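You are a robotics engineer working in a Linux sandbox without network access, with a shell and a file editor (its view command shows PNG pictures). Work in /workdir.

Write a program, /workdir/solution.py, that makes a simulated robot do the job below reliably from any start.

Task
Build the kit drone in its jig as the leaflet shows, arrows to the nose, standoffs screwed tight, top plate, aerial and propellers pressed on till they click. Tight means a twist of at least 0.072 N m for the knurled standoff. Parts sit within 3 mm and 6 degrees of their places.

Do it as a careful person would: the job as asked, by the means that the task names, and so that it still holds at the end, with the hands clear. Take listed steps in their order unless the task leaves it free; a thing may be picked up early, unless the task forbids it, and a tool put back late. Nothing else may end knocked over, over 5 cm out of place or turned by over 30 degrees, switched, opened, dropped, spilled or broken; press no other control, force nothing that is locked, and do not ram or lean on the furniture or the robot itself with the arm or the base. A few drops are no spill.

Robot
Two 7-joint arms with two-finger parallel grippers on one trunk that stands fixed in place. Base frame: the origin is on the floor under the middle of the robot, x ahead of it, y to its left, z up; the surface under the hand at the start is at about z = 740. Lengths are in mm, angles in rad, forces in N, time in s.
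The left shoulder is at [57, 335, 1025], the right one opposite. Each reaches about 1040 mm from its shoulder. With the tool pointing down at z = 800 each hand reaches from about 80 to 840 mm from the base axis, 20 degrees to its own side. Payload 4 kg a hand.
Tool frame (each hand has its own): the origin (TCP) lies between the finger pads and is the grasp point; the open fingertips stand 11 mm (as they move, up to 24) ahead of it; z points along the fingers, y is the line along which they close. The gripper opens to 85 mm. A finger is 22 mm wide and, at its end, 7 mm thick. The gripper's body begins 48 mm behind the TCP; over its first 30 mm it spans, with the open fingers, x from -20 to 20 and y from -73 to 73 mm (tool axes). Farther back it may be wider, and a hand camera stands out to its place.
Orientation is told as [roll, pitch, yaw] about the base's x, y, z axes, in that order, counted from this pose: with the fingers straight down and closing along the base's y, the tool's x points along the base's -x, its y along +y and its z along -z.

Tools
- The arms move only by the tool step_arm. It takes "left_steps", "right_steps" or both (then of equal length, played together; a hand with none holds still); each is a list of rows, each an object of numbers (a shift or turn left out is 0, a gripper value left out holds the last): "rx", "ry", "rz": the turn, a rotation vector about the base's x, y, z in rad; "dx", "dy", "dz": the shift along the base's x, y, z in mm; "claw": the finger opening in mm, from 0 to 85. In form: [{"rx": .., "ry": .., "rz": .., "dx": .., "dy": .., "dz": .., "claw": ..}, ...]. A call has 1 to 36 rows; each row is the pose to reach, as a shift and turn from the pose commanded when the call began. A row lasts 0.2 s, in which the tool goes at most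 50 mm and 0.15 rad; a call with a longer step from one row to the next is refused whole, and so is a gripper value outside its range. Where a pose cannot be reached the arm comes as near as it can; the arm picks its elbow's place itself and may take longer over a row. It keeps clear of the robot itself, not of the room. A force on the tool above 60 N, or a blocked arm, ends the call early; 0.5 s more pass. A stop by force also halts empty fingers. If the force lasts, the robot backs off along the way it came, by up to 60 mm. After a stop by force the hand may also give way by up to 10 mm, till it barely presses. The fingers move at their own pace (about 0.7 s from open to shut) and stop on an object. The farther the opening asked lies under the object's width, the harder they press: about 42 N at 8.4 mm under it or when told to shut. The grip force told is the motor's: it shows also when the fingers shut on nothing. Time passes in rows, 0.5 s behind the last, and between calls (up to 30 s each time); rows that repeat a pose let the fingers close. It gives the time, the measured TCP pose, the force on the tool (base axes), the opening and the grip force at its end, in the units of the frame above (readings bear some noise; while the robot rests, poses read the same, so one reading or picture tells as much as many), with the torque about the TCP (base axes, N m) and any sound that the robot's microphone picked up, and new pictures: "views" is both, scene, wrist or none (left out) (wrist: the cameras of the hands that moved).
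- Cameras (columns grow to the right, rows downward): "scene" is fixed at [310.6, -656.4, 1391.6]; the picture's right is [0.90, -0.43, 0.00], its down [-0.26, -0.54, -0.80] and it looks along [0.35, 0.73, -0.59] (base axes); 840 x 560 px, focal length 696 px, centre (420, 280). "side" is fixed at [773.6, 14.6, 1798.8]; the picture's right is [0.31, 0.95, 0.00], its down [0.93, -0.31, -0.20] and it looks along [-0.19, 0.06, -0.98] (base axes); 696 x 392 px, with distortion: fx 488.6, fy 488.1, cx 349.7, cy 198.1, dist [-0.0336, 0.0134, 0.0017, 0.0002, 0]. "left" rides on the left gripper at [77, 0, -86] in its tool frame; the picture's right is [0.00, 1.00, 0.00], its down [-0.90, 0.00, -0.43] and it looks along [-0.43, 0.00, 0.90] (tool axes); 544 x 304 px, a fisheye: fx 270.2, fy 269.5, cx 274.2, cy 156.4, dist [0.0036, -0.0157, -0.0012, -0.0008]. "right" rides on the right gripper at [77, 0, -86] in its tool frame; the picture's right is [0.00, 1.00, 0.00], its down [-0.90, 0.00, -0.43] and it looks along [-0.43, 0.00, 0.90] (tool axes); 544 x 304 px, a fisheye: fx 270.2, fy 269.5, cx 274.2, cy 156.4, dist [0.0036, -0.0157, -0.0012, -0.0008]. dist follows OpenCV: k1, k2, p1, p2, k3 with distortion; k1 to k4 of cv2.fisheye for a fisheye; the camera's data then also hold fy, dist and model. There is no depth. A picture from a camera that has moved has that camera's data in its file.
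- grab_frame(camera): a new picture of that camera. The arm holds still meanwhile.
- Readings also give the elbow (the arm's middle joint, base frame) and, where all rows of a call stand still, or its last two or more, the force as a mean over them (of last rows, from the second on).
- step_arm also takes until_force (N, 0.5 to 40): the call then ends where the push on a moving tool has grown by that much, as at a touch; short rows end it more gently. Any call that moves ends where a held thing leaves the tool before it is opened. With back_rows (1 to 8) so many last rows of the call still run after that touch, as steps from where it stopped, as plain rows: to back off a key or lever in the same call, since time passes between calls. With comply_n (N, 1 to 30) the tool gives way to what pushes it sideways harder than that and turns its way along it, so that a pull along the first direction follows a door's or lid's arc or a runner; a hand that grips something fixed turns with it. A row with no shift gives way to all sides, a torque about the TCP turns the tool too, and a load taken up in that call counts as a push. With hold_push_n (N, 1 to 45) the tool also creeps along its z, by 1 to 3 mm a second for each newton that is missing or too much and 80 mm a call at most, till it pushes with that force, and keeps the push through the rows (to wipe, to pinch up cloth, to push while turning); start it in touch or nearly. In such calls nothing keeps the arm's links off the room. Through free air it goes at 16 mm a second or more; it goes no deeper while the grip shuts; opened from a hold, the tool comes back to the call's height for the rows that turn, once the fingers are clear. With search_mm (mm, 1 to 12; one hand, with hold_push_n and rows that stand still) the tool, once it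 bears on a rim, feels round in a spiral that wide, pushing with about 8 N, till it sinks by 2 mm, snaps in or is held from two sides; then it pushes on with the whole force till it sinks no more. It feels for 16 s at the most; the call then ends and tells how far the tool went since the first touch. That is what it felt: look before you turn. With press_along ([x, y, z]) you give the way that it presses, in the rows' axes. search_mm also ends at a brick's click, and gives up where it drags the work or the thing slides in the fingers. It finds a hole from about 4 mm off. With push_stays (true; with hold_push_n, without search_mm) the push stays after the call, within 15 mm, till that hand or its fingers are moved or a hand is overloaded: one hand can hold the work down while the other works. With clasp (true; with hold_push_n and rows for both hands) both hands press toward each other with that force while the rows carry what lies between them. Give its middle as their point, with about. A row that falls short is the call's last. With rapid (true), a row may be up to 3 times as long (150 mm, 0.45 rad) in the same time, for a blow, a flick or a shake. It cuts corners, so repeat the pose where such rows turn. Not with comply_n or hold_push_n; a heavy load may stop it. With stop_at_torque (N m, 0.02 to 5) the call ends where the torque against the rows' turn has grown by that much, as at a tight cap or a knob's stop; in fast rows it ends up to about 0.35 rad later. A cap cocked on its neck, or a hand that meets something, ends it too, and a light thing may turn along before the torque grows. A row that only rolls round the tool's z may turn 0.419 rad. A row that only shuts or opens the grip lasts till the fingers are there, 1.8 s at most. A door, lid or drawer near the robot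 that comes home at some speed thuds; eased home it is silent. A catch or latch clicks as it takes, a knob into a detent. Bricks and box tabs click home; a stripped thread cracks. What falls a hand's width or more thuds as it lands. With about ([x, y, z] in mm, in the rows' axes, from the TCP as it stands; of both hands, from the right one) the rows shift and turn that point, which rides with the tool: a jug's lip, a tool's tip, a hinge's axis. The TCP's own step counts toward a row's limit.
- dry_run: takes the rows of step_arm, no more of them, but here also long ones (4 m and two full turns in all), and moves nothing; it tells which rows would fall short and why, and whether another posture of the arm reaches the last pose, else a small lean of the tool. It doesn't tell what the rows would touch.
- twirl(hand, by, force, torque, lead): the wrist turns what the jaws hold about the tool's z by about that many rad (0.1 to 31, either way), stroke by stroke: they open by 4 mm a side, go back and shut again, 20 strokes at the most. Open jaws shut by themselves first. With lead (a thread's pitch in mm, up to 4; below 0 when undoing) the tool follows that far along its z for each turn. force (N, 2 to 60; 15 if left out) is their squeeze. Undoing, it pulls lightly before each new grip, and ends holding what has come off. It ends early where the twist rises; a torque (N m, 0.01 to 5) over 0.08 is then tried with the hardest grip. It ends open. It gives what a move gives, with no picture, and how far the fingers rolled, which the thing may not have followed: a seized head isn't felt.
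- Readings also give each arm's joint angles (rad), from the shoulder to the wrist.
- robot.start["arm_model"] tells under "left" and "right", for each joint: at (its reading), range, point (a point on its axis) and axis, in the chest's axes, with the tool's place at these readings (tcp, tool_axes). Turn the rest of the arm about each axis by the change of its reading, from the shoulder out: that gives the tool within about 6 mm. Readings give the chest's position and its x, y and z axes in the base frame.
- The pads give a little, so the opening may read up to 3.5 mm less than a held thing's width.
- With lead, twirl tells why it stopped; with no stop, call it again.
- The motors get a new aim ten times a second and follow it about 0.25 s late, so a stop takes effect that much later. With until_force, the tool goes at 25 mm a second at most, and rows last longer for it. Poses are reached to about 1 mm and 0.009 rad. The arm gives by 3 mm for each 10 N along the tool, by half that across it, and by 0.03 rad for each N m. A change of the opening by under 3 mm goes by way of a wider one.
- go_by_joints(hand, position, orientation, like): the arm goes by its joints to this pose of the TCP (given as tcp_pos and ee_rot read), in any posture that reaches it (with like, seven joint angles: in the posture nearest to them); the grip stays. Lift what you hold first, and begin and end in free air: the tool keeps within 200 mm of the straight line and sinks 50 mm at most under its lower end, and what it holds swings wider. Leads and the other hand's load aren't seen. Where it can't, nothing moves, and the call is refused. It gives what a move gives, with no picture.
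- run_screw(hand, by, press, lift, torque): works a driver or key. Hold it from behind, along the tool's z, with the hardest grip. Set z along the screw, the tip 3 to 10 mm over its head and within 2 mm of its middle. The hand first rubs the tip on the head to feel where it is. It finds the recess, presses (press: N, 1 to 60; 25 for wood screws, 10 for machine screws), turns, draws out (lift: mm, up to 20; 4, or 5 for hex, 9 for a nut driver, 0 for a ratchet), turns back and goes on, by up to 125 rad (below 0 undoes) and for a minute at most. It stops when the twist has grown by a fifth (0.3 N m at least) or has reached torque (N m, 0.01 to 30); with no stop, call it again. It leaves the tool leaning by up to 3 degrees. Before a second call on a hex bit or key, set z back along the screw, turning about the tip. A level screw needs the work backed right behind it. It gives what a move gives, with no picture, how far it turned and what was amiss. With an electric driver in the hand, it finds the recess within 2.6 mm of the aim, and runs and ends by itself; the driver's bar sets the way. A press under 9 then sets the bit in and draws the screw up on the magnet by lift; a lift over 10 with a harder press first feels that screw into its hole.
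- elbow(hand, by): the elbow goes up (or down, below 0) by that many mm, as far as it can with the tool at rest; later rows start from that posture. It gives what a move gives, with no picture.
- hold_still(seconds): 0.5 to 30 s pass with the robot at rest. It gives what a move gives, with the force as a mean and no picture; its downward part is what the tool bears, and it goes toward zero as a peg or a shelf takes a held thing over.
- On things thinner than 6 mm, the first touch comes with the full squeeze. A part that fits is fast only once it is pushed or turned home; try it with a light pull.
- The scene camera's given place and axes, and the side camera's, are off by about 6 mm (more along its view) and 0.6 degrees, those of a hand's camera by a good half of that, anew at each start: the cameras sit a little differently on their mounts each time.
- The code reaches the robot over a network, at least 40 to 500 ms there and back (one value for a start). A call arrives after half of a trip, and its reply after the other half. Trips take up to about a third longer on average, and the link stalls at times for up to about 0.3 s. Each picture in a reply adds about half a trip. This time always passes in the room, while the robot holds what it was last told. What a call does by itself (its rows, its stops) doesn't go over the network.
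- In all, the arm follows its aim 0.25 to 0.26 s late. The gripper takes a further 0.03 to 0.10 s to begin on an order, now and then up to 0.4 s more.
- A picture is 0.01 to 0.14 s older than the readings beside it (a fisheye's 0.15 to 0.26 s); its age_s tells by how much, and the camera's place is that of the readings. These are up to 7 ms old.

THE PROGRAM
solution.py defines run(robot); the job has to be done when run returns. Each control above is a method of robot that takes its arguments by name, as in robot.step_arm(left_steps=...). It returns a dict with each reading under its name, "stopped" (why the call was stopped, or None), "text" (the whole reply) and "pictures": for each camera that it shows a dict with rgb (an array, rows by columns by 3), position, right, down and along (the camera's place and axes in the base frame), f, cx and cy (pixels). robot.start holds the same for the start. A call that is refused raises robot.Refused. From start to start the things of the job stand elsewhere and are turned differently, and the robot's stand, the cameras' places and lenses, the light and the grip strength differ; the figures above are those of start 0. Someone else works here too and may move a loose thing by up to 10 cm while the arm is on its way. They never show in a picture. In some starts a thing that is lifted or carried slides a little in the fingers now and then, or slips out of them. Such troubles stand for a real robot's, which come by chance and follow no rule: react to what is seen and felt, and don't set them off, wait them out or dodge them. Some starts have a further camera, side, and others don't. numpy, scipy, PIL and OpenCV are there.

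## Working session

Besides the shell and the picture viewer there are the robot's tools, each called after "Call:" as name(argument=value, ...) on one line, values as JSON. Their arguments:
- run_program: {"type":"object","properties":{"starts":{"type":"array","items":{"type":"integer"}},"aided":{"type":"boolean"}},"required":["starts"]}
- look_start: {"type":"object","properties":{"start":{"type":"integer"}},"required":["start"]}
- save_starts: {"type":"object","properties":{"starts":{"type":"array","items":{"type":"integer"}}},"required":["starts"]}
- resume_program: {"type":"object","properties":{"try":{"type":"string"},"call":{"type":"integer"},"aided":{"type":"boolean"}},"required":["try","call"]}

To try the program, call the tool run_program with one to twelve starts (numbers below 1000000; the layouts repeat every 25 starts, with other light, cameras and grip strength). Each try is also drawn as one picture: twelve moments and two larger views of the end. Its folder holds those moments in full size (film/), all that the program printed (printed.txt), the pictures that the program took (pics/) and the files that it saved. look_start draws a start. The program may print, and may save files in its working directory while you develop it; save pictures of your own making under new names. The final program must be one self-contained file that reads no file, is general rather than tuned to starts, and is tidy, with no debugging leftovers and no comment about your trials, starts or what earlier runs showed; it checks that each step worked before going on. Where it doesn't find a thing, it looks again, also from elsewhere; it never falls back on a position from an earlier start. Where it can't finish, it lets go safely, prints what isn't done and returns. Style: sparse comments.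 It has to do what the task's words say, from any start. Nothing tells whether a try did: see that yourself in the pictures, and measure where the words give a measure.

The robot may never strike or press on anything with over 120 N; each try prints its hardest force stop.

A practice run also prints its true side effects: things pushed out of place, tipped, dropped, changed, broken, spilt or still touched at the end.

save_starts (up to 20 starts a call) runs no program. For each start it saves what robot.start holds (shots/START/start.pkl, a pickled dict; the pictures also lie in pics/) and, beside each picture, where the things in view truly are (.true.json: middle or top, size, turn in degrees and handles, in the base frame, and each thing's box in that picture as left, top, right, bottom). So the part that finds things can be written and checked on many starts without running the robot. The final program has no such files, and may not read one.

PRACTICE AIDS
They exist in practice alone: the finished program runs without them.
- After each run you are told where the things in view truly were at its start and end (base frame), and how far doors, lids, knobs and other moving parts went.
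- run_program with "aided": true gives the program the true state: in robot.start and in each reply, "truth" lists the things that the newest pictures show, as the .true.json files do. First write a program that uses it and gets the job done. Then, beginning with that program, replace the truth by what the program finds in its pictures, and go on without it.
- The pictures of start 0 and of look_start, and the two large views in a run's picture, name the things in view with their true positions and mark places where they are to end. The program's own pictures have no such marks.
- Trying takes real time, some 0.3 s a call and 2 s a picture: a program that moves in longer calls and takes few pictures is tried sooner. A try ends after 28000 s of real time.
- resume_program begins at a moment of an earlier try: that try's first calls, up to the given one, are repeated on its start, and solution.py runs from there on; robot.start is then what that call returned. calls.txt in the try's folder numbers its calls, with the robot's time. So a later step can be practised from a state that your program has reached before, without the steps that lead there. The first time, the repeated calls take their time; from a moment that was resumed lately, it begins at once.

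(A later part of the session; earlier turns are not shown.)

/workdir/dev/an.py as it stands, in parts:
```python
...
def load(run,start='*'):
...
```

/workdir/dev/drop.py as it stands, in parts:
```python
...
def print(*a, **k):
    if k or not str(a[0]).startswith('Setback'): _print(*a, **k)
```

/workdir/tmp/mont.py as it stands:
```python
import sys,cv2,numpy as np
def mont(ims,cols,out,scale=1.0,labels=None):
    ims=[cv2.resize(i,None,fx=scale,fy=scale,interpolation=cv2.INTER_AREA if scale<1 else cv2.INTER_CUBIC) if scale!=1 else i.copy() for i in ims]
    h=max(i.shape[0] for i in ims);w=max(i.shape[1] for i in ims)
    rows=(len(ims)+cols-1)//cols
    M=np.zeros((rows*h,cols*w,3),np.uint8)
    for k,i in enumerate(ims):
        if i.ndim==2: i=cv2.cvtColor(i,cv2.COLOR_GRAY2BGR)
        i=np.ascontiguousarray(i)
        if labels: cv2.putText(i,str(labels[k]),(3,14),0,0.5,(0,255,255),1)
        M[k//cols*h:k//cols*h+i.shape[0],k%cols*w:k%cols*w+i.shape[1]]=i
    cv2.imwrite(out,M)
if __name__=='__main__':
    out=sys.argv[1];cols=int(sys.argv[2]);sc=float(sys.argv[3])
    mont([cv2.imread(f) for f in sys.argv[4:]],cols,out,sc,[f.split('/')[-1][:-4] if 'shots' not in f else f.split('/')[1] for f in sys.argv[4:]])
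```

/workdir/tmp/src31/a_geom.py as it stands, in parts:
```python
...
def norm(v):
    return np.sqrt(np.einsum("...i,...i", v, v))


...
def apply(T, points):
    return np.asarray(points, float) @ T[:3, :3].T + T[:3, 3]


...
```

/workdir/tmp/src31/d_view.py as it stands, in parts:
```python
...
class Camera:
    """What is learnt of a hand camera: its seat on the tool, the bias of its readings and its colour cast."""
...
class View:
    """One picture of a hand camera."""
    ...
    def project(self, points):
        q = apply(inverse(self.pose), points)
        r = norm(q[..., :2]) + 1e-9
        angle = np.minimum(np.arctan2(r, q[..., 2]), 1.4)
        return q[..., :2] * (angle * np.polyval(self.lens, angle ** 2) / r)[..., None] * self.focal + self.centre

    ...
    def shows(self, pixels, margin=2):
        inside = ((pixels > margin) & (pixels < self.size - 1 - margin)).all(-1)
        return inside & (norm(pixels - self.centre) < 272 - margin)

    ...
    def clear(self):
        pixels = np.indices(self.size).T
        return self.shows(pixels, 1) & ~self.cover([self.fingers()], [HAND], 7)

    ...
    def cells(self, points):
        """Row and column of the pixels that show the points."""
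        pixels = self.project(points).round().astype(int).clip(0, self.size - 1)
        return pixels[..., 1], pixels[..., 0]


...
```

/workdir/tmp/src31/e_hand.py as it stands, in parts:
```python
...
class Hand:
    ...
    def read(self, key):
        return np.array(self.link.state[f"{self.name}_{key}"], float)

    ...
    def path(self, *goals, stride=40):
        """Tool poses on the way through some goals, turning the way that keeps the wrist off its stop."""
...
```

View /workdir/tmp/a.png

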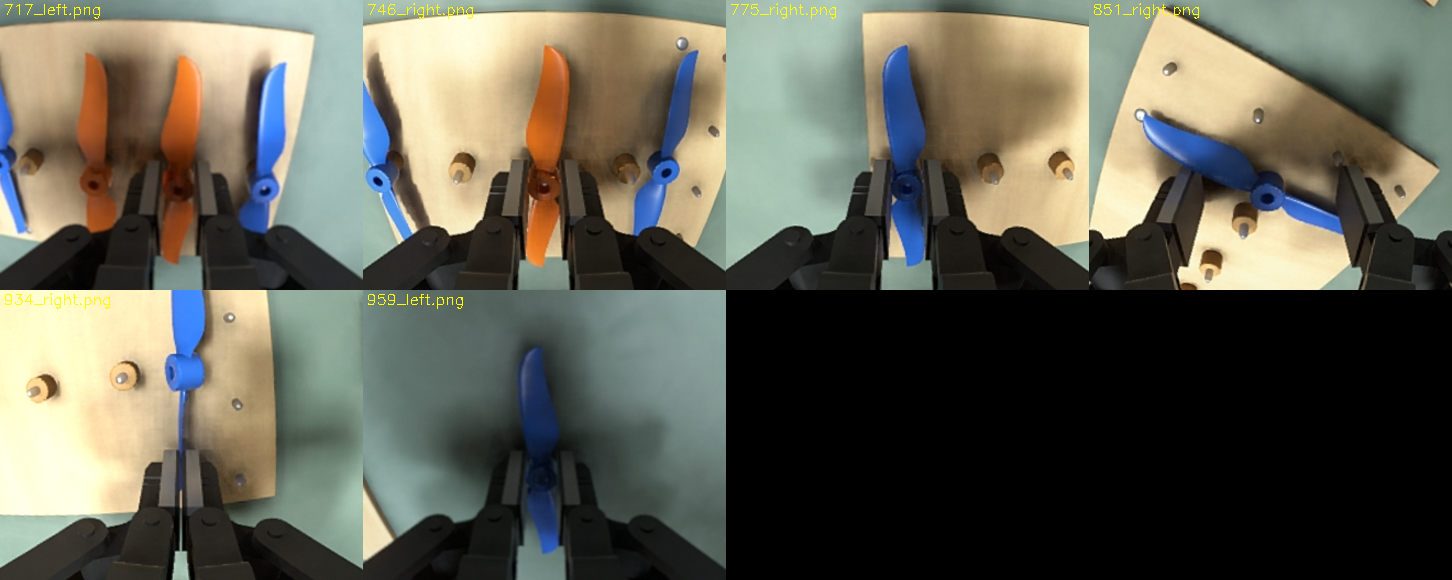

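View /workdir/tmp/b.png

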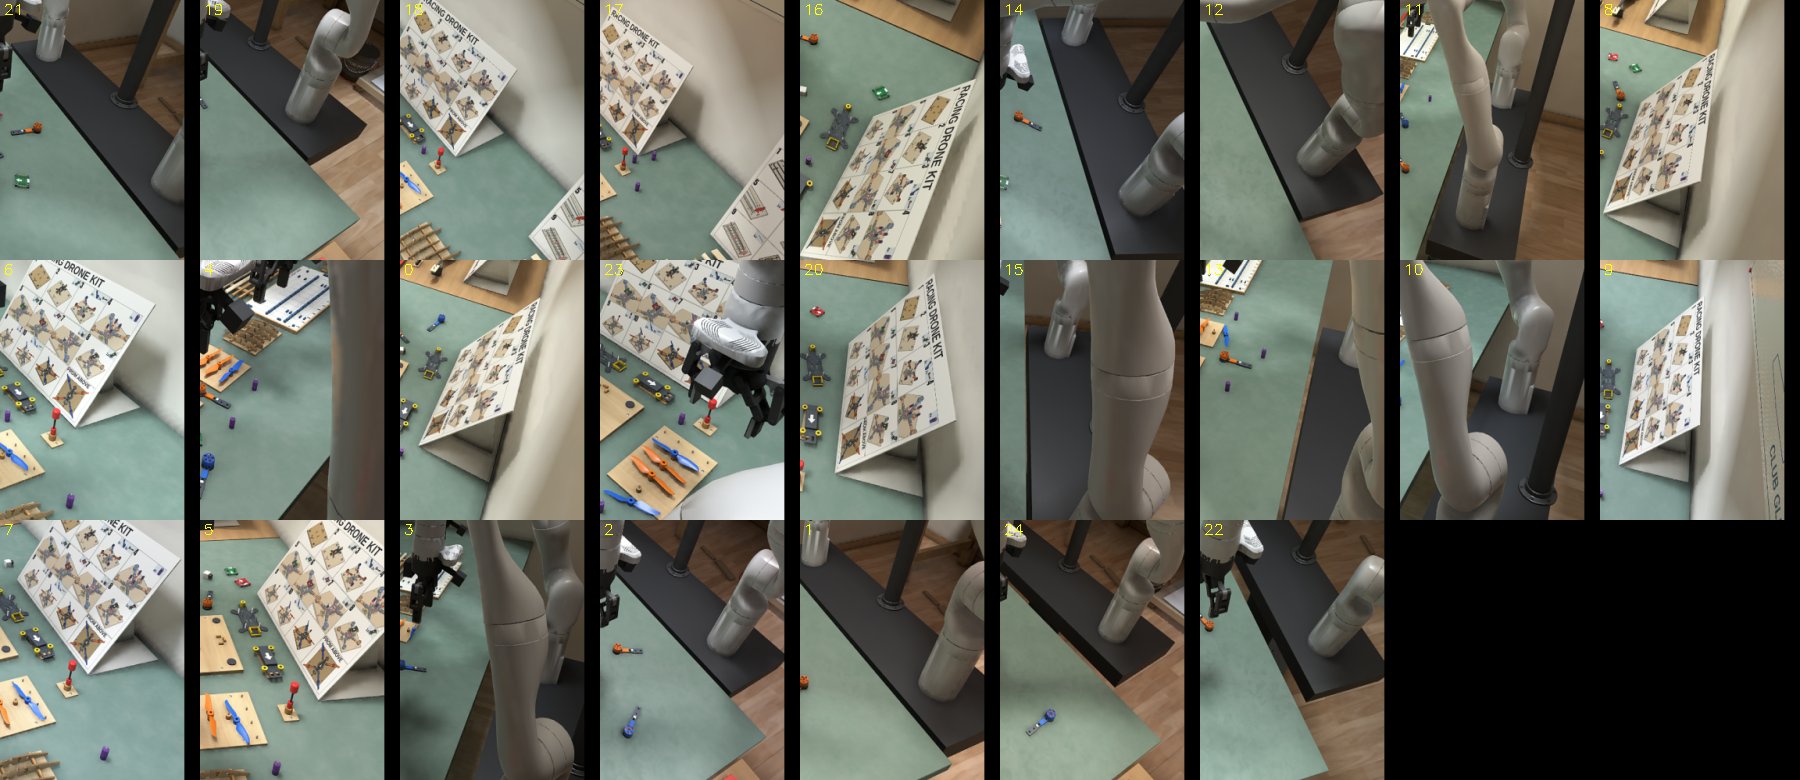

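```bash
cd /workdir && cat > tmp/t9.py <<'EOF'
exec(open('dev/an.py').read())
import json
ims={};
for d in sorted(glob.glob('runs/03[1]_start*')+glob.glob('runs/02[79]_start*'),reverse=True):
    s=int(d.split('start')[1])%25
    if s in ims: continue
    fs=sorted(glob.glob(d+'/pics/*_right.json'),key=lambda f:int(os.path.basename(f).split('_')[0]));cam=Camera()
    def view(f):
        p=json.load(open(f));p['rgb']=cv2.imread(f[:-4]+'png')[...,::-1];return View(p,cam,85)
    V=[view(f) for f in fs[1:15]]
    c=np.mean([apply(v.tool,(25,0,dd)) for v,dd in zip(V[7:],(150,70,100,70,150,70,150))],0)
    u,w=np.meshgrid(np.linspace(0,-210,300),np.linspace(125,-15,200))
    P=np.stack([c[0]+255+w*.42,c[1]+u,742+w*.907],-1)
    v=max(V,key=lambda v:(v.clear[v.cells(P[::8,150::8])]&v.shows(v.project(P[::8,150::8]))).mean()-norm(v.eye-P[100,220])/2000)
    ims[s]=cv2.remap(v.rgb[...,::-1],v.project(P).astype(np.float32),None,cv2.INTER_CUBIC)
mont([ims[s] for s in sorted(ims)],5,'tmp/b.png',1,sorted(ims))
EOF
python3 tmp/t9.py
```

```text
(no output)
```

View /workdir/tmp/b.png

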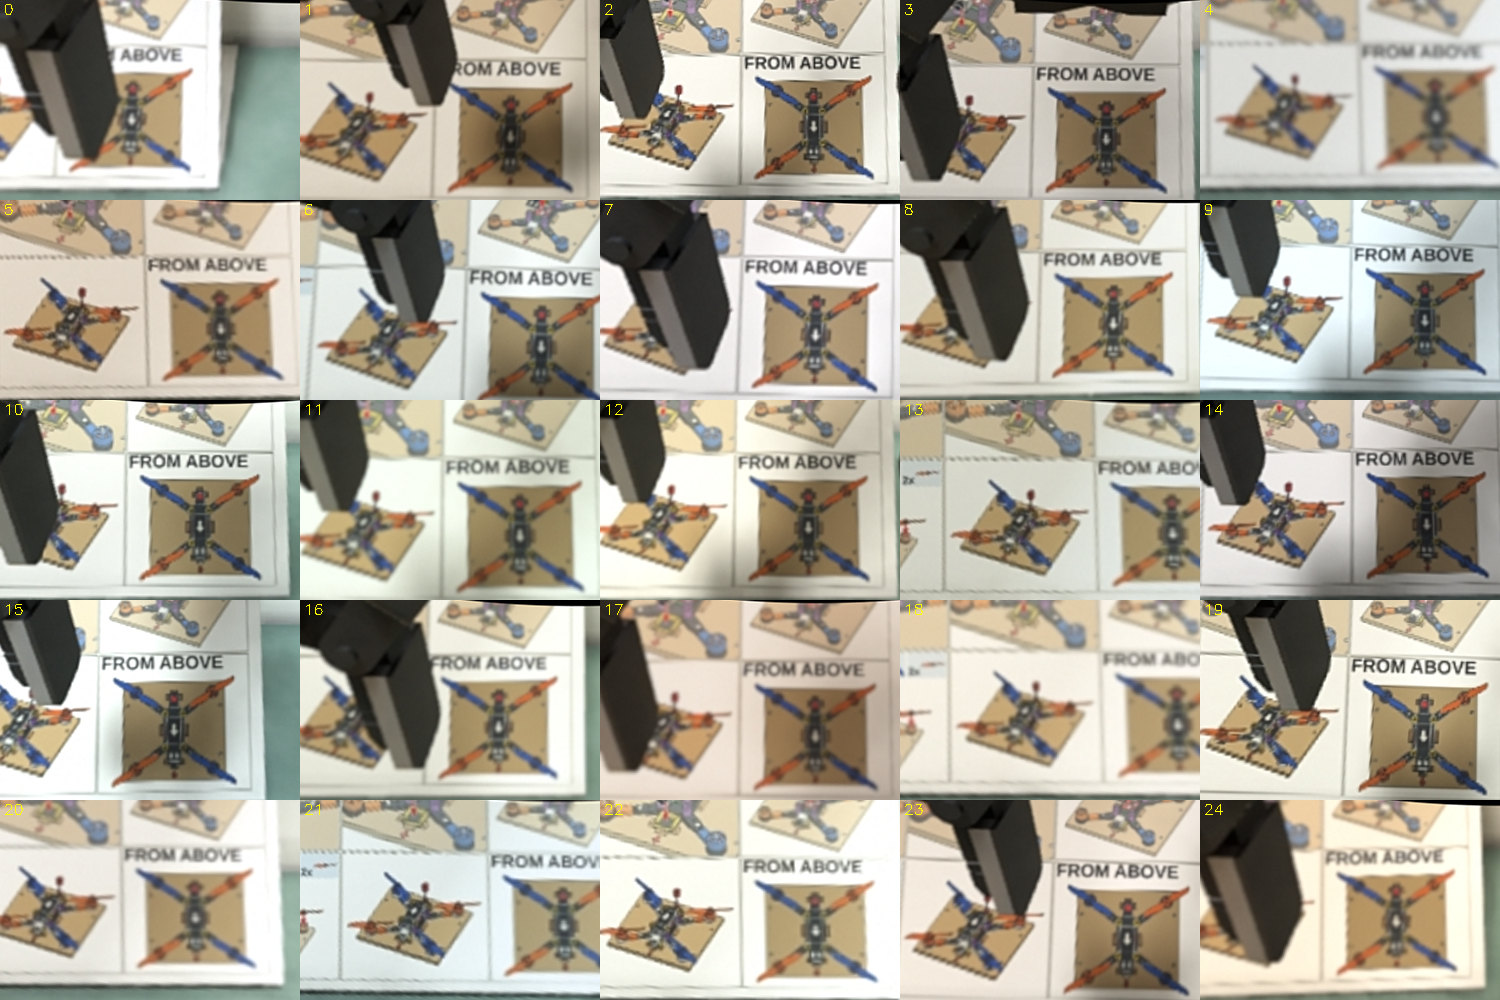

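Call:
run_program(starts=[701,702,703,705,707,710,713,715,720,722,723,724])

```text
start 701: the program ran to its end; ended at 2235 s after 871 calls; force stops 0; side effects: none; picture: runs/032_start701/film.png
truly, at the start (base frame, mm): bottom plate middle [708.0, 100.0, 751.0], turned 17.0 degrees; motor arm middle [413.0, 211.0, 756.0], turned -159.0 degrees; motor arm middle [356.0, -89.0, 756.0], turned -94.0 degrees; motor arm middle [586.0, 151.0, 756.0], turned -75.0 degrees; motor arm middle [492.0, 301.0, 756.0], turned -169.0 degrees; motor board middle [391.0, 121.0, 744.0], turned 36.0 degrees; flight controller middle [746.0, 267.0, 744.0], turned -111.0 degrees; flight camera middle [806.0, 222.0, 749.0], turned -174.0 degrees; knurled standoff middle [793.0, -331.0, 756.0], turned 37.0 degrees; knurled standoff middle [572.0, 78.0, 756.0], turned 77.0 degrees; knurled standoff middle [402.0, -402.0, 756.0], turned -180.0 degrees; knurled standoff middle [618.0, -219.0, 756.0], turned 44.0 degrees; top plate middle [725.0, -162.0, 756.0], turned -3.0 degrees; plug-in aerial middle [721.0, -315.0, 784.0], turned -90.0 degrees; push-on propeller middle [515.0, -320.0, 761.0], turned -90.0 degrees; push-on propeller middle [477.0, -320.0, 761.0], turned -90.0 degrees
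truly, at the end (base frame, mm): bottom plate middle [564.0, -80.0, 761.0], turned -90.0 degrees; motor arm middle [618.0, -133.0, 769.0], turned -56.0 degrees; motor arm middle [503.0, -132.0, 769.0], turned -126.0 degrees; motor arm middle [504.0, -27.0, 769.0], turned 125.0 degrees; motor arm middle [619.0, -27.0, 769.0], turned 55.0 degrees; motor board middle [561.0, -80.0, 757.0], turned -90.0 degrees; flight controller middle [561.0, -79.0, 765.0], turned -90.0 degrees; flight camera middle [501.0, -80.0, 763.0], turned -90.0 degrees; knurled standoff middle [595.0, -99.0, 774.0], turned 55.0 degrees; knurled standoff middle [527.0, -60.0, 774.0], turned 70.0 degrees; knurled standoff middle [595.0, -61.0, 774.0], turned -164.0 degrees; knurled standoff middle [527.0, -98.0, 774.0], turned 42.0 degrees; top plate middle [553.0, -79.0, 789.0], turned -90.0 degrees; plug-in aerial middle [625.0, -80.0, 793.0], turned -67.0 degrees; push-on propeller middle [484.0, 1.0, 781.0], turned -56.0 degrees; push-on propeller middle [483.0, -161.0, 781.0], turned -125.0 degrees
Setback: the fingers did not close well on the motor board.
Setback: the motor board was not where it had been.
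Setback: the orange propeller has slid in the fingers.
The drone is built: 6 clicks heard, standoffs tightened to 0.11 N m or more.

start 702: the program ran to its end; ended at 1980 s after 745 calls; force stops 0; side effects: none; picture: runs/032_start702/film.png
truly, at the start (base frame, mm): bottom plate middle [719.0, 113.0, 751.0], turned 7.0 degrees; motor arm middle [345.0, 208.0, 756.0], turned -30.0 degrees; motor arm middle [469.0, 396.0, 756.0], turned 30.0 degrees; motor arm middle [513.0, 201.0, 756.0], turned 149.0 degrees; motor arm middle [816.0, 340.0, 756.0], turned 134.0 degrees; motor board middle [599.0, 319.0, 744.0], turned -57.0 degrees; flight controller middle [680.0, 261.0, 744.0], turned -76.0 degrees; flight camera middle [609.0, 188.0, 749.0], turned 124.0 degrees; knurled standoff middle [648.0, -126.0, 756.0], turned 12.0 degrees; knurled standoff middle [778.0, -250.0, 756.0], turned 99.0 degrees; knurled standoff middle [647.0, -324.0, 756.0], turned 156.0 degrees; knurled standoff middle [679.0, -191.0, 756.0], turned 118.0 degrees; top plate middle [728.0, -62.0, 756.0], turned 9.0 degrees; plug-in aerial middle [721.0, -215.0, 784.0], turned -90.0 degrees; push-on propeller middle [515.0, -220.0, 761.0], turned -90.0 degrees; push-on propeller middle [477.0, -220.0, 761.0], turned -90.0 degrees
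truly, at the end (base frame, mm): bottom plate middle [564.0, 20.0, 761.0], turned -90.0 degrees; motor arm middle [618.0, -33.0, 769.0], turned -56.0 degrees; motor arm middle [504.0, -33.0, 769.0], turned -124.0 degrees; motor arm middle [503.0, 73.0, 769.0], turned 125.0 degrees; motor arm middle [618.0, 74.0, 769.0], turned 56.0 degrees; motor board middle [560.0, 20.0, 757.0], turned -90.0 degrees; flight controller middle [560.0, 20.0, 765.0], turned -90.0 degrees; flight camera middle [501.0, 20.0, 763.0], turned -89.0 degrees; knurled standoff middle [527.0, 1.0, 774.0], turned 9.0 degrees; knurled standoff middle [595.0, 1.0, 774.0], turned 118.0 degrees; knurled standoff middle [595.0, 39.0, 774.0], turned 169.0 degrees; knurled standoff middle [527.0, 39.0, 774.0], turned 133.0 degrees; top plate middle [553.0, 20.0, 789.0], turned -90.0 degrees; plug-in aerial middle [625.0, 20.0, 793.0], turned -65.0 degrees; push-on propeller middle [483.0, 101.0, 781.0], turned -55.0 degrees; push-on propeller middle [484.0, -62.0, 781.0], turned -125.0 degrees
The drone is built: 6 clicks heard, standoffs tightened to 0.11 N m or more.

start 703: the program ran to its end; ended at 1718 s after 801 calls; force stops 0; side effects: none; picture: runs/032_start703/film.png
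truly, at the start (base frame, mm): bottom plate middle [762.0, 11.0, 751.0], turned 11.0 degrees; motor arm middle [438.0, 51.0, 756.0], turned 87.0 degrees; motor arm middle [576.0, 205.0, 756.0], turned 68.0 degrees; motor arm middle [775.0, 179.0, 756.0], turned -157.0 degrees; motor arm middle [443.0, -173.0, 756.0], turned 16.0 degrees; motor board middle [648.0, 83.0, 744.0], turned -136.0 degrees; flight controller middle [566.0, 78.0, 744.0], turned 152.0 degrees; flight camera middle [501.0, 19.0, 749.0], turned -165.0 degrees; knurled standoff middle [694.0, -483.0, 756.0], turned -50.0 degrees; knurled standoff middle [818.0, -382.0, 756.0], turned -118.0 degrees; knurled standoff middle [720.0, -283.0, 756.0], turned 161.0 degrees; knurled standoff middle [828.0, -490.0, 756.0], turned 39.0 degrees; top plate middle [776.0, -220.0, 756.0], turned 0.0 degrees; plug-in aerial middle [771.0, -365.0, 784.0], turned -90.0 degrees; push-on propeller middle [565.0, -370.0, 761.0], turned -90.0 degrees; push-on propeller middle [512.0, -382.0, 753.0], turned -85.0 degrees
truly, at the end (base frame, mm): bottom plate middle [614.0, -130.0, 761.0], turned -90.0 degrees; motor arm middle [554.0, -77.0, 769.0], turned 125.0 degrees; motor arm middle [669.0, -77.0, 769.0], turned 55.0 degrees; motor arm middle [669.0, -182.0, 769.0], turned -55.0 degrees; motor arm middle [553.0, -182.0, 769.0], turned -126.0 degrees; motor board middle [611.0, -129.0, 757.0], turned -90.0 degrees; flight controller middle [611.0, -129.0, 765.0], turned -90.0 degrees; flight camera middle [551.0, -130.0, 763.0], turned -90.0 degrees; knurled standoff middle [645.0, -149.0, 774.0], turned -27.0 degrees; knurled standoff middle [577.0, -111.0, 774.0], turned -101.0 degrees; knurled standoff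 middle [577.0, -149.0, 774.0], turned 155.0 degrees; knurled standoff middle [645.0, -111.0, 774.0], turned 51.0 degrees; top plate middle [603.0, -130.0, 789.0], turned -90.0 degrees; plug-in aerial middle [675.0, -130.0, 793.0], turned -72.0 degrees; push-on propeller middle [534.0, -49.0, 781.0], turned -55.0 degrees; push-on propeller middle [533.0, -210.0, 781.0], turned 55.0 degrees
Setback: the fingers did not close well on the blue propeller.
The drone is built: 6 clicks heard, standoffs tightened to 0.11 N m or more.

start 705: the program ran to its end; ended at 1856 s after 812 calls; force stops 0; side effects: none; picture: runs/032_start705/film.png
truly, at the start (base frame, mm): bottom plate middle [731.0, 61.0, 751.0], turned 0.0 degrees; motor arm middle [566.0, 130.0, 756.0], turned -94.0 degrees; motor arm middle [391.0, 65.0, 756.0], turned 178.0 degrees; motor arm middle [642.0, 162.0, 756.0], turned -109.0 degrees; motor arm middle [477.0, 200.0, 756.0], turned 46.0 degrees; motor board middle [748.0, 315.0, 744.0], turned -1.0 degrees; flight controller middle [766.0, 246.0, 744.0], turned -160.0 degrees; flight camera middle [665.0, 287.0, 749.0], turned 48.0 degrees; knurled standoff middle [343.0, -64.0, 756.0], turned -38.0 degrees; knurled standoff middle [402.0, -102.0, 756.0], turned -113.0 degrees; knurled standoff middle [648.0, -397.0, 756.0], turned 9.0 degrees; knurled standoff middle [428.0, -70.0, 756.0], turned -85.0 degrees; top plate middle [726.0, -120.0, 756.0], turned 0.0 degrees; plug-in aerial middle [721.0, -265.0, 784.0], turned -90.0 degrees; push-on propeller middle [515.0, -270.0, 761.0], turned -90.0 degrees; push-on propeller middle [435.0, -265.0, 745.0], turned -79.0 degrees
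truly, at the end (base frame, mm): bottom plate middle [564.0, -30.0, 761.0], turned -90.0 degrees; motor arm middle [503.0, 23.0, 769.0], turned 124.0 degrees; motor arm middle [503.0, -83.0, 769.0], turned -126.0 degrees; motor arm middle [618.0, -82.0, 769.0], turned -56.0 degrees; motor arm middle [619.0, 23.0, 769.0], turned 55.0 degrees; motor board middle [561.0, -30.0, 757.0], turned -90.0 degrees; flight controller middle [561.0, -30.0, 765.0], turned -90.0 degrees; flight camera middle [501.0, -30.0, 763.0], turned -90.0 degrees; knurled standoff middle [595.0, -48.0, 774.0], turned -65.0 degrees; knurled standoff middle [527.0, -11.0, 774.0], turned -140.0 degrees; knurled standoff middle [527.0, -49.0, 774.0], turned -90.0 degrees; top plate middle [553.0, -30.0, 789.0], turned -90.0 degrees; plug-in aerial middle [625.0, -29.0, 793.0], turned -71.0 degrees; push-on propeller middle [484.0, 52.0, 781.0], turned -55.0 degrees; push-on propeller middle [483.0, -111.0, 781.0], turned -124.0 degrees; push-on propeller middle [638.0, -111.0, 781.0], turned -55.0 degrees
The drone is built: 6 clicks heard, standoffs tightened to 0.1 N m or more.

start 707: the program ran to its end; ended at 1898 s after 812 calls; force stops 0; side effects: none; picture: runs/032_start707/film.png
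truly, at the start (base frame, mm): bottom plate middle [772.0, 9.0, 751.0], turned 1.0 degrees; motor arm middle [629.0, 275.0, 756.0], turned 36.0 degrees; motor arm middle [752.0, 247.0, 756.0], turned 168.0 degrees; motor arm middle [652.0, 74.0, 756.0], turned 23.0 degrees; motor arm middle [472.0, 149.0, 756.0], turned -67.0 degrees; motor board middle [696.0, 166.0, 744.0], turned -102.0 degrees; flight controller middle [555.0, 176.0, 744.0], turned 175.0 degrees; flight camera middle [865.0, 216.0, 749.0], turned 90.0 degrees; knurled standoff middle [499.0, -417.0, 756.0], turned -95.0 degrees; knurled standoff middle [749.0, -486.0, 756.0], turned 152.0 degrees; knurled standoff middle [510.0, -212.0, 756.0], turned 153.0 degrees; knurled standoff middle [364.0, -230.0, 756.0], turned -174.0 degrees; top plate middle [773.0, -167.0, 756.0], turned 5.0 degrees; plug-in aerial middle [771.0, -315.0, 784.0], turned -90.0 degrees; push-on propeller middle [565.0, -320.0, 761.0], turned -90.0 degrees; push-on propeller middle [527.0, -320.0, 761.0], turned -90.0 degrees
truly, at the end (base frame, mm): bottom plate middle [614.0, -80.0, 761.0], turned -90.0 degrees; motor arm middle [669.0, -133.0, 769.0], turned -54.0 degrees; motor arm middle [668.0, -27.0, 769.0], turned 56.0 degrees; motor arm middle [553.0, -28.0, 769.0], turned 124.0 degrees; motor arm middle [553.0, -133.0, 769.0], turned -125.0 degrees; motor board middle [611.0, -80.0, 757.0], turned -90.0 degrees; flight controller middle [611.0, -80.0, 765.0], turned -90.0 degrees; flight camera middle [551.0, -80.0, 763.0], turned -90.0 degrees; knurled standoff middle [645.0, -99.0, 774.0], turned -77.0 degrees; knurled standoff middle [644.0, -61.0, 774.0], turned 169.0 degrees; knurled standoff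 middle [577.0, -99.0, 774.0], turned 150.0 degrees; knurled standoff middle [576.0, -61.0, 774.0], turned -180.0 degrees; top plate middle [603.0, -80.0, 789.0], turned -90.0 degrees; plug-in aerial middle [675.0, -80.0, 794.0], turned -68.0 degrees; push-on propeller middle [534.0, 1.0, 781.0], turned -56.0 degrees; push-on propeller middle [533.0, -161.0, 781.0], turned -125.0 degrees
Setback: the fingers did not close well on the blue propeller.
The drone is built: 6 clicks heard, standoffs tightened to 0.11 N m or more.

start 710: the program ran to its end; ended at 2121 s after 904 calls; force stops 0; side effects: none; picture: runs/032_start710/film.png
truly, at the start (base frame, mm): bottom plate middle [784.0, -59.0, 751.0], turned 1.0 degrees; motor arm middle [517.0, 131.0, 756.0], turned -55.0 degrees; motor arm middle [631.0, 126.0, 756.0], turned 65.0 degrees; motor arm middle [689.0, 246.0, 756.0], turned -114.0 degrees; motor arm middle [405.0, -133.0, 756.0], turned -127.0 degrees; motor board middle [751.0, 92.0, 744.0], turned -180.0 degrees; flight controller middle [604.0, 23.0, 744.0], turned -89.0 degrees; flight camera middle [878.0, 137.0, 749.0], turned 139.0 degrees; knurled standoff middle [675.0, 32.0, 756.0], turned -68.0 degrees; knurled standoff middle [497.0, -272.0, 756.0], turned -129.0 degrees; knurled standoff middle [758.0, -316.0, 756.0], turned -111.0 degrees; knurled standoff middle [610.0, -247.0, 756.0], turned -125.0 degrees; top plate middle [781.0, -224.0, 756.0], turned -6.0 degrees; plug-in aerial middle [771.0, -365.0, 784.0], turned -90.0 degrees; push-on propeller middle [565.0, -370.0, 761.0], turned -90.0 degrees; push-on propeller middle [466.0, -359.0, 745.0], turned -91.0 degrees
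truly, at the end (base frame, mm): bottom plate middle [614.0, -130.0, 761.0], turned -90.0 degrees; motor arm middle [553.0, -78.0, 769.0], turned 125.0 degrees; motor arm middle [668.0, -77.0, 769.0], turned 56.0 degrees; motor arm middle [669.0, -183.0, 769.0], turned -55.0 degrees; motor arm middle [553.0, -183.0, 769.0], turned -125.0 degrees; motor board middle [610.0, -130.0, 757.0], turned -89.0 degrees; flight controller middle [611.0, -130.0, 765.0], turned -90.0 degrees; flight camera middle [551.0, -130.0, 763.0], turned -90.0 degrees; knurled standoff middle [576.0, -111.0, 774.0], turned -100.0 degrees; knurled standoff middle [645.0, -149.0, 774.0], turned -131.0 degrees; knurled standoff middle [644.0, -111.0, 774.0], turned -101.0 degrees; knurled standoff middle [577.0, -149.0, 774.0], turned -129.0 degrees; top plate middle [603.0, -130.0, 789.0], turned -90.0 degrees; plug-in aerial middle [675.0, -130.0, 793.0], turned -66.0 degrees; push-on propeller middle [533.0, -49.0, 781.0], turned -55.0 degrees; push-on propeller middle [687.0, -48.0, 781.0], turned -124.0 degrees
Setback: the orange propeller has slid in the fingers.
Setback: the left hand did not get through (None).
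The drone is built: 6 clicks heard, standoffs tightened to 0.11 N m or more.

start 713: the program ran to its end; ended at 2228 s after 938 calls; force stops 0; side effects: none; picture: runs/032_start713/film.png
truly, at the start (base frame, mm): bottom plate middle [730.0, 38.0, 751.0], turned 0.0 degrees; motor arm middle [377.0, -163.0, 756.0], turned 0.0 degrees; motor arm middle [458.0, 334.0, 756.0], turned -157.0 degrees; motor arm middle [664.0, 204.0, 756.0], turned 115.0 degrees; motor arm middle [517.0, 165.0, 756.0], turned -112.0 degrees; motor board middle [630.0, 104.0, 744.0], turned -171.0 degrees; flight controller middle [728.0, 377.0, 744.0], turned -150.0 degrees; flight camera middle [811.0, 232.0, 749.0], turned -61.0 degrees; knurled standoff middle [309.0, -223.0, 756.0], turned 74.0 degrees; knurled standoff middle [367.0, -41.0, 756.0], turned -71.0 degrees; knurled standoff middle [681.0, -321.0, 756.0], turned 41.0 degrees; knurled standoff middle [436.0, -388.0, 756.0], turned 150.0 degrees; top plate middle [726.0, -120.0, 756.0], turned 0.0 degrees; plug-in aerial middle [721.0, -265.0, 784.0], turned -90.0 degrees; push-on propeller middle [515.0, -270.0, 761.0], turned -90.0 degrees; push-on propeller middle [439.0, -280.0, 745.0], turned -68.0 degrees
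truly, at the end (base frame, mm): bottom plate middle [564.0, -29.0, 761.0], turned -90.0 degrees; motor arm middle [504.0, 23.0, 769.0], turned 124.0 degrees; motor arm middle [618.0, 23.0, 769.0], turned 55.0 degrees; motor arm middle [618.0, -82.0, 769.0], turned -55.0 degrees; motor arm middle [503.0, -83.0, 769.0], turned -124.0 degrees; motor board middle [560.0, -29.0, 757.0], turned -90.0 degrees; flight controller middle [561.0, -30.0, 765.0], turned -90.0 degrees; flight camera middle [501.0, -30.0, 763.0], turned -90.0 degrees; knurled standoff middle [527.0, -10.0, 774.0], turned 86.0 degrees; knurled standoff middle [527.0, -48.0, 774.0], turned -78.0 degrees; knurled standoff middle [595.0, -48.0, 774.0], turned 61.0 degrees; knurled standoff middle [595.0, -10.0, 774.0], turned 174.0 degrees; top plate middle [553.0, -29.0, 789.0], turned -90.0 degrees; plug-in aerial middle [625.0, -29.0, 793.0], turned -122.0 degrees; push-on propeller middle [484.0, 52.0, 781.0], turned -55.0 degrees; push-on propeller middle [484.0, -112.0, 781.0], turned -124.0 degrees
Setback: the camera did not go in.
Setback: the right hand did not get through (stopped in row 10 (right hand): the held thing left the tool; the commanded pose is now the measured one).
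Setback: the right hand did not get through (stopped in row 2 (right hand): the held thing left the tool; the commanded pose is now the measured one).
The drone is built: 6 clicks heard, standoffs tightened to 0.11 N m or more.

start 715: the program ran to its end; ended at 2010 s after 846 calls; force stops 0; side effects: none; picture: runs/032_start715/film.png
truly, at the start (base frame, mm): bottom plate middle [727.0, -64.0, 751.0], turned 6.0 degrees; motor arm middle [547.0, 107.0, 756.0], turned 91.0 degrees; motor arm middle [432.0, 270.0, 756.0], turned -151.0 degrees; motor arm middle [562.0, 258.0, 756.0], turned -70.0 degrees; motor arm middle [327.0, 84.0, 756.0], turned 39.0 degrees; motor board middle [427.0, -118.0, 744.0], turned 176.0 degrees; flight controller middle [366.0, -46.0, 744.0], turned 55.0 degrees; flight camera middle [684.0, 120.0, 749.0], turned -9.0 degrees; knurled standoff middle [635.0, -507.0, 756.0], turned -78.0 degrees; knurled standoff middle [408.0, -471.0, 756.0], turned -24.0 degrees; knurled standoff middle [637.0, -363.0, 762.0], turned -159.0 degrees; knurled standoff middle [330.0, -328.0, 756.0], turned 56.0 degrees; top plate middle [726.0, -220.0, 756.0], turned 0.0 degrees; plug-in aerial middle [721.0, -365.0, 784.0], turned -90.0 degrees; push-on propeller middle [515.0, -370.0, 761.0], turned -90.0 degrees; push-on propeller middle [477.0, -370.0, 761.0], turned -90.0 degrees
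truly, at the end (base frame, mm): bottom plate middle [564.0, -130.0, 761.0], turned -90.0 degrees; motor arm middle [503.0, -77.0, 769.0], turned 125.0 degrees; motor arm middle [619.0, -77.0, 769.0], turned 55.0 degrees; motor arm middle [618.0, -182.0, 769.0], turned -56.0 degrees; motor arm middle [503.0, -183.0, 769.0], turned -125.0 degrees; motor board middle [561.0, -130.0, 757.0], turned -90.0 degrees; flight controller middle [561.0, -130.0, 765.0], turned -90.0 degrees; flight camera middle [501.0, -130.0, 763.0], turned -90.0 degrees; knurled standoff middle [595.0, -149.0, 774.0], turned -64.0 degrees; knurled standoff middle [595.0, -111.0, 774.0], turned 14.0 degrees; knurled standoff middle [527.0, -149.0, 774.0], turned -141.0 degrees; knurled standoff middle [527.0, -111.0, 774.0], turned 65.0 degrees; top plate middle [553.0, -130.0, 789.0], turned -90.0 degrees; plug-in aerial middle [625.0, -129.0, 793.0], turned -63.0 degrees; push-on propeller middle [483.0, -48.0, 781.0], turned -55.0 degrees; push-on propeller middle [483.0, -211.0, 781.0], turned -125.0 degrees
Setback: the right hand did not get through (stopped in row 7 (right hand): the held thing left the tool; the commanded pose is now the measured one).
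Setback: the orange arm has slid in the fingers.
Setback: the orange arm has moved.
Setback: the top plate slipped out of the fingers.
The drone is built: 6 clicks heard, standoffs tightened to 0.11 N m or more.

start 720: the program ran to its end; ended at 1831 s after 788 calls; force stops 0; side effects: none; picture: runs/032_start720/film.png
truly, at the start (base frame, mm): bottom plate middle [764.0, 129.0, 751.0], turned 15.0 degrees; motor arm middle [455.0, -36.0, 756.0], turned 111.0 degrees; motor arm middle [466.0, 244.0, 756.0], turned 123.0 degrees; motor arm middle [467.0, 415.0, 756.0], turned -98.0 degrees; motor arm middle [443.0, 122.0, 756.0], turned -155.0 degrees; motor board middle [659.0, 323.0, 744.0], turned 15.0 degrees; flight controller middle [740.0, 364.0, 744.0], turned 55.0 degrees; flight camera middle [634.0, 208.0, 749.0], turned -29.0 degrees; knurled standoff middle [735.0, -280.0, 756.0], turned -72.0 degrees; knurled standoff middle [661.0, 140.0, 756.0], turned 42.0 degrees; knurled standoff middle [649.0, -109.0, 756.0], turned -120.0 degrees; knurled standoff middle [733.0, -208.0, 756.0], turned -85.0 degrees; top plate middle [781.0, -70.0, 756.0], turned 5.0 degrees; plug-in aerial middle [771.0, -215.0, 784.0], turned -90.0 degrees; push-on propeller middle [565.0, -220.0, 761.0], turned -90.0 degrees; push-on propeller middle [527.0, -220.0, 761.0], turned -90.0 degrees
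truly, at the end (base frame, mm): bottom plate middle [614.0, 20.0, 761.0], turned -90.0 degrees; motor arm middle [553.0, 72.0, 769.0], turned 127.0 degrees; motor arm middle [668.0, 73.0, 769.0], turned 56.0 degrees; motor arm middle [670.0, -32.0, 769.0], turned -54.0 degrees; motor arm middle [554.0, -33.0, 769.0], turned -125.0 degrees; motor board middle [612.0, 20.0, 757.0], turned -90.0 degrees; flight controller middle [611.0, 20.0, 765.0], turned -90.0 degrees; flight camera middle [552.0, 20.0, 763.0], turned -89.0 degrees; knurled standoff middle [645.0, 39.0, 774.0], turned -69.0 degrees; knurled standoff middle [577.0, 39.0, 774.0], turned 21.0 degrees; knurled standoff middle [577.0, 1.0, 774.0], turned -132.0 degrees; knurled standoff middle [645.0, 1.0, 774.0], turned -112.0 degrees; top plate middle [603.0, 20.0, 789.0], turned -90.0 degrees; plug-in aerial middle [675.0, 20.0, 793.0], turned -68.0 degrees; push-on propeller middle [532.0, 100.0, 781.0], turned -55.0 degrees; push-on propeller middle [534.0, -61.0, 781.0], turned -125.0 degrees
Setback: the fingers did not close well on the standoff.
Setback: the flight controller has moved.
Setback: the flight controller was not where it had been.
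The drone is built: 6 clicks heard, standoffs tightened to 0.11 N m or more.

start 722: the program ran to its end; ended at 1721 s after 807 calls; force stops 0; side effects: none; picture: runs/032_start722/film.png
truly, at the start (base frame, mm): bottom plate middle [715.0, 264.0, 751.0], turned 102.0 degrees; motor arm middle [392.0, 153.0, 756.0], turned 108.0 degrees; motor arm middle [697.0, 419.0, 756.0], turned -176.0 degrees; motor arm middle [803.0, 437.0, 756.0], turned 60.0 degrees; motor arm middle [428.0, 23.0, 756.0], turned 109.0 degrees; motor board middle [456.0, 209.0, 744.0], turned -180.0 degrees; flight controller middle [556.0, 224.0, 744.0], turned -58.0 degrees; flight camera middle [587.0, 421.0, 749.0], turned -110.0 degrees; knurled standoff middle [463.0, -61.0, 756.0], turned -85.0 degrees; knurled standoff middle [476.0, -244.0, 756.0], turned 43.0 degrees; knurled standoff middle [694.0, -60.0, 756.0], turned -46.0 degrees; knurled standoff middle [568.0, -63.0, 756.0], turned -93.0 degrees; top plate middle [776.0, -20.0, 756.0], turned 0.0 degrees; plug-in aerial middle [771.0, -165.0, 784.0], turned -90.0 degrees; push-on propeller middle [565.0, -170.0, 761.0], turned -90.0 degrees; push-on propeller middle [527.0, -170.0, 761.0], turned -90.0 degrees
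truly, at the end (base frame, mm): bottom plate middle [614.0, 71.0, 761.0], turned -90.0 degrees; motor arm middle [554.0, 123.0, 769.0], turned 125.0 degrees; motor arm middle [669.0, 123.0, 769.0], turned 54.0 degrees; motor arm middle [670.0, 18.0, 769.0], turned -54.0 degrees; motor arm middle [554.0, 17.0, 769.0], turned -125.0 degrees; motor board middle [612.0, 70.0, 757.0], turned -90.0 degrees; flight controller middle [612.0, 71.0, 765.0], turned -90.0 degrees; flight camera middle [552.0, 70.0, 763.0], turned -90.0 degrees; knurled standoff middle [577.0, 89.0, 774.0], turned -78.0 degrees; knurled standoff middle [645.0, 90.0, 774.0], turned 20.0 degrees; knurled standoff middle [645.0, 52.0, 774.0], turned -52.0 degrees; knurled standoff middle [577.0, 51.0, 774.0], turned -100.0 degrees; top plate middle [603.0, 70.0, 789.0], turned -90.0 degrees; plug-in aerial middle [675.0, 71.0, 793.0], turned -69.0 degrees; push-on propeller middle [533.0, 151.0, 781.0], turned -56.0 degrees; push-on propeller middle [534.0, -11.0, 781.0], turned 55.0 degrees
Setback: the blue arm has slid in the fingers.
Setback: the orange propeller has slid in the fingers.
The drone is built: 6 clicks heard, standoffs tightened to 0.11 N m or more.

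start 723: the program ran to its end; ended at 2021 s after 922 calls; force stops 0; side effects: none; picture: runs/032_start723/film.png
truly, at the start (base frame, mm): bottom plate middle [731.0, 161.0, 751.0], turned 0.0 degrees; motor arm middle [298.0, 156.0, 756.0], turned 11.0 degrees; motor arm middle [474.0, 261.0, 756.0], turned -53.0 degrees; motor arm middle [478.0, 394.0, 756.0], turned -79.0 degrees; motor arm middle [387.0, 38.0, 756.0], turned -130.0 degrees; motor board middle [596.0, 277.0, 744.0], turned -41.0 degrees; flight controller middle [557.0, 377.0, 744.0], turned 24.0 degrees; flight camera middle [626.0, 205.0, 749.0], turned 25.0 degrees; knurled standoff middle [431.0, -36.0, 756.0], turned -135.0 degrees; knurled standoff middle [439.0, 127.0, 756.0], turned 125.0 degrees; knurled standoff middle [691.0, -120.0, 756.0], turned -89.0 degrees; knurled standoff middle [393.0, -147.0, 756.0], turned -83.0 degrees; top plate middle [728.0, -13.0, 756.0], turned 1.0 degrees; plug-in aerial middle [721.0, -165.0, 784.0], turned -90.0 degrees; push-on propeller middle [515.0, -170.0, 761.0], turned -90.0 degrees; push-on propeller middle [448.0, -175.0, 745.0], turned -67.0 degrees
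truly, at the end (base frame, mm): bottom plate middle [564.0, 71.0, 761.0], turned -90.0 degrees; motor arm middle [504.0, 123.0, 769.0], turned 124.0 degrees; motor arm middle [619.0, 124.0, 769.0], turned 55.0 degrees; motor arm middle [619.0, 19.0, 769.0], turned -54.0 degrees; motor arm middle [504.0, 18.0, 769.0], turned -125.0 degrees; motor board middle [561.0, 70.0, 757.0], turned -90.0 degrees; flight controller middle [561.0, 71.0, 765.0], turned -90.0 degrees; flight camera middle [502.0, 70.0, 763.0], turned -90.0 degrees; knurled standoff middle [527.0, 90.0, 774.0], turned -142.0 degrees; knurled standoff middle [527.0, 52.0, 774.0], turned 110.0 degrees; knurled standoff middle [595.0, 52.0, 774.0], turned -97.0 degrees; knurled standoff middle [595.0, 90.0, 774.0], turned -72.0 degrees; top plate middle [553.0, 71.0, 789.0], turned -90.0 degrees; plug-in aerial middle [626.0, 70.0, 793.0], turned -65.0 degrees; push-on propeller middle [485.0, 152.0, 781.0], turned -56.0 degrees; push-on propeller middle [639.0, 152.0, 781.0], turned 55.0 degrees
Setback: the left hand did not get through (stopped in row 15 (left hand): the held thing left the tool; the commanded pose is now the measured one).
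Setback: the top plate has slid in the fingers.
Setback: the orange propeller has slid in the fingers.
Setback: the fingers did not close well on the blue propeller.
Setback: the blue propeller did not come up.
The drone is built: 6 clicks heard, standoffs tightened to 0.11 N m or more.

start 724: the program ran to its end; ended at 1639 s after 831 calls; force stops 0; side effects: none; picture: runs/032_start724/film.png
truly, at the start (base frame, mm): bottom plate middle [772.0, 129.0, 751.0], turned -2.0 degrees; motor arm middle [444.0, 119.0, 756.0], turned -83.0 degrees; motor arm middle [480.0, 452.0, 756.0], turned -176.0 degrees; motor arm middle [797.0, 401.0, 756.0], turned 51.0 degrees; motor arm middle [655.0, 358.0, 756.0], turned -165.0 degrees; motor board middle [671.0, 294.0, 744.0], turned -96.0 degrees; flight controller middle [741.0, 261.0, 744.0], turned 176.0 degrees; flight camera middle [639.0, 228.0, 749.0], turned 20.0 degrees; knurled standoff middle [672.0, -196.0, 762.0], turned -179.0 degrees; knurled standoff middle [474.0, -68.0, 756.0], turned 156.0 degrees; knurled standoff middle [413.0, -244.0, 756.0], turned -64.0 degrees; knurled standoff middle [463.0, 34.0, 756.0], turned 102.0 degrees; top plate middle [776.0, -20.0, 756.0], turned 0.0 degrees; plug-in aerial middle [771.0, -165.0, 784.0], turned -90.0 degrees; push-on propeller middle [565.0, -170.0, 761.0], turned -90.0 degrees; push-on propeller middle [527.0, -170.0, 761.0], turned -90.0 degrees
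truly, at the end (base frame, mm): bottom plate middle [614.0, 71.0, 761.0], turned -90.0 degrees; motor arm middle [553.0, 123.0, 769.0], turned 125.0 degrees; motor arm middle [669.0, 123.0, 769.0], turned 55.0 degrees; motor arm middle [668.0, 18.0, 769.0], turned -56.0 degrees; motor arm middle [553.0, 18.0, 769.0], turned -124.0 degrees; motor board middle [611.0, 70.0, 757.0], turned -90.0 degrees; flight controller middle [611.0, 71.0, 765.0], turned -90.0 degrees; flight camera middle [551.0, 70.0, 763.0], turned -90.0 degrees; knurled standoff middle [645.0, 52.0, 774.0], turned -177.0 degrees; knurled standoff middle [577.0, 90.0, 774.0], turned 158.0 degrees; knurled standoff middle [645.0, 90.0, 774.0], turned -2.0 degrees; knurled standoff middle [577.0, 52.0, 774.0], turned 91.0 degrees; top plate middle [603.0, 71.0, 789.0], turned -90.0 degrees; plug-in aerial middle [675.0, 71.0, 793.0], turned -79.0 degrees; push-on propeller middle [533.0, 151.0, 781.0], turned -56.0 degrees; push-on propeller middle [534.0, -11.0, 781.0], turned -124.0 degrees
Setback: the bottom plate has slid in the fingers.
Setback: the bottom plate did not come up.
Setback: the left hand did not get through (stopped in row 10 (left hand): the held thing left the tool; the commanded pose is now the measured one).
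Setback: the flight controller was not where it had been.
The drone is built: 6 clicks heard, standoffs tightened to 0.11 N m or more.
```

```bash
cd /workdir && python3 dev/ends.py 32 && wc -l solution.py && python3 -c "import ast;ast.parse(open('solution.py').read());print('ok')" && grep -nE "open\(|DEV|pickle|imread|np\.load|truth" solution.py | head
```

```text
701 0.82 0.2/ 0.1/-0.3(0.71) 0.4/ 0.5/-0.4(0.74) 1.1/-0.5/ 0.1(0.78) 1.1/-0.2/-0.2(0.85) 0.3/ 0.3/-0.4(0.77)
702 0.81 0.3/ 0.8/ 0.4(0.70) 0.5/ 1.5/ 0.4(0.81) 1.2/ 0.6/ 0.2(0.78) 0.7/ 0.3/ 0.1(0.82) 1.7/-0.2/ 0.0(0.76)
703 0.81 0.2/ 0.6/ 0.3(0.71) 0.7/ 1.0/ 0.1(0.78) 0.2/-0.1/-0.1(0.79) 1.4/ 0.2/-0.1(0.83) 0.5/ 0.7/-0.1(0.78)
705 0.82 0.2/ 0.3/-0.2(0.69) 0.4/ 0.2/ 0.1(0.76) 0.3/ 0.1/ 0.4(0.84) 0.6/ 0.8/ 0.4(0.85) 0.5/ 1.7/ 0.7(0.70)
707 0.80 0.5/ 0.7/ 0.2(0.70) 0.6/ 1.2/-0.4(0.74) 1.0/-0.1/-0.2(0.69) 0.4/ 0.5/-0.2(0.84) 1.3/ 0.8/ 0.1(0.78)
710 0.82 0.5/ 1.2/-0.4(0.69) 1.3/ 2.2/ 0.2(0.73) 0.4/ 1.0/ 0.5(0.78) 1.0/ 0.5/ 0.4(0.85) 1.4/ 1.2/-0.0(0.80)
713 0.83 0.6/ 1.2/-0.2(0.71) 1.1/ 1.3/ 0.2(0.78) 1.2/ 0.9/ 0.3(0.75) 0.7/ 1.3/ 0.2(0.85) 0.7/ 1.6/ 0.6(0.85)
715 0.83 0.4/ 0.6/ 0.4(0.71) 0.3/ 1.7/ 0.4(0.73) 0.8/ 0.4/-0.1(0.75) 0.8/ 0.2/-0.0(0.85) 0.4/ 0.7/ 0.0(0.79)
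720 0.82 0.3/ 0.3/ 0.2(0.71) 2.0/-0.1/-0.0(0.85) 1.7/ 1.2/ 0.4(0.71) 0.5/ 0.9/ 0.0(0.73) 1.2/ 0.7/ 0.3(0.88)
722 0.81 0.6/-0.2/ 0.4(0.71) 0.5/-0.4/-0.3(0.88) 1.5/ 1.0/ 0.1(0.81) 0.7/ 0.3/-0.2(0.84) 1.4/ 0.1/-0.2(0.89)
723 0.81 0.8/-0.1/ 0.2(0.66) 1.5/-0.7/-0.7(0.86) 1.5/ 0.8/-0.5(0.73) 0.8/ 0.5/-0.3(0.74) 1.2/ 0.2/ 0.1(0.85)
724 0.82 0.4/ 0.5/ 0.2(0.70) 0.1/ 0.8/-0.1(0.83) 0.8/ 1.0/ 0.1(0.77) 0.4/ 0.1/ 0.7(0.83) 2.2/-1.6/-0.2(0.80)
1874 solution.py
ok
```

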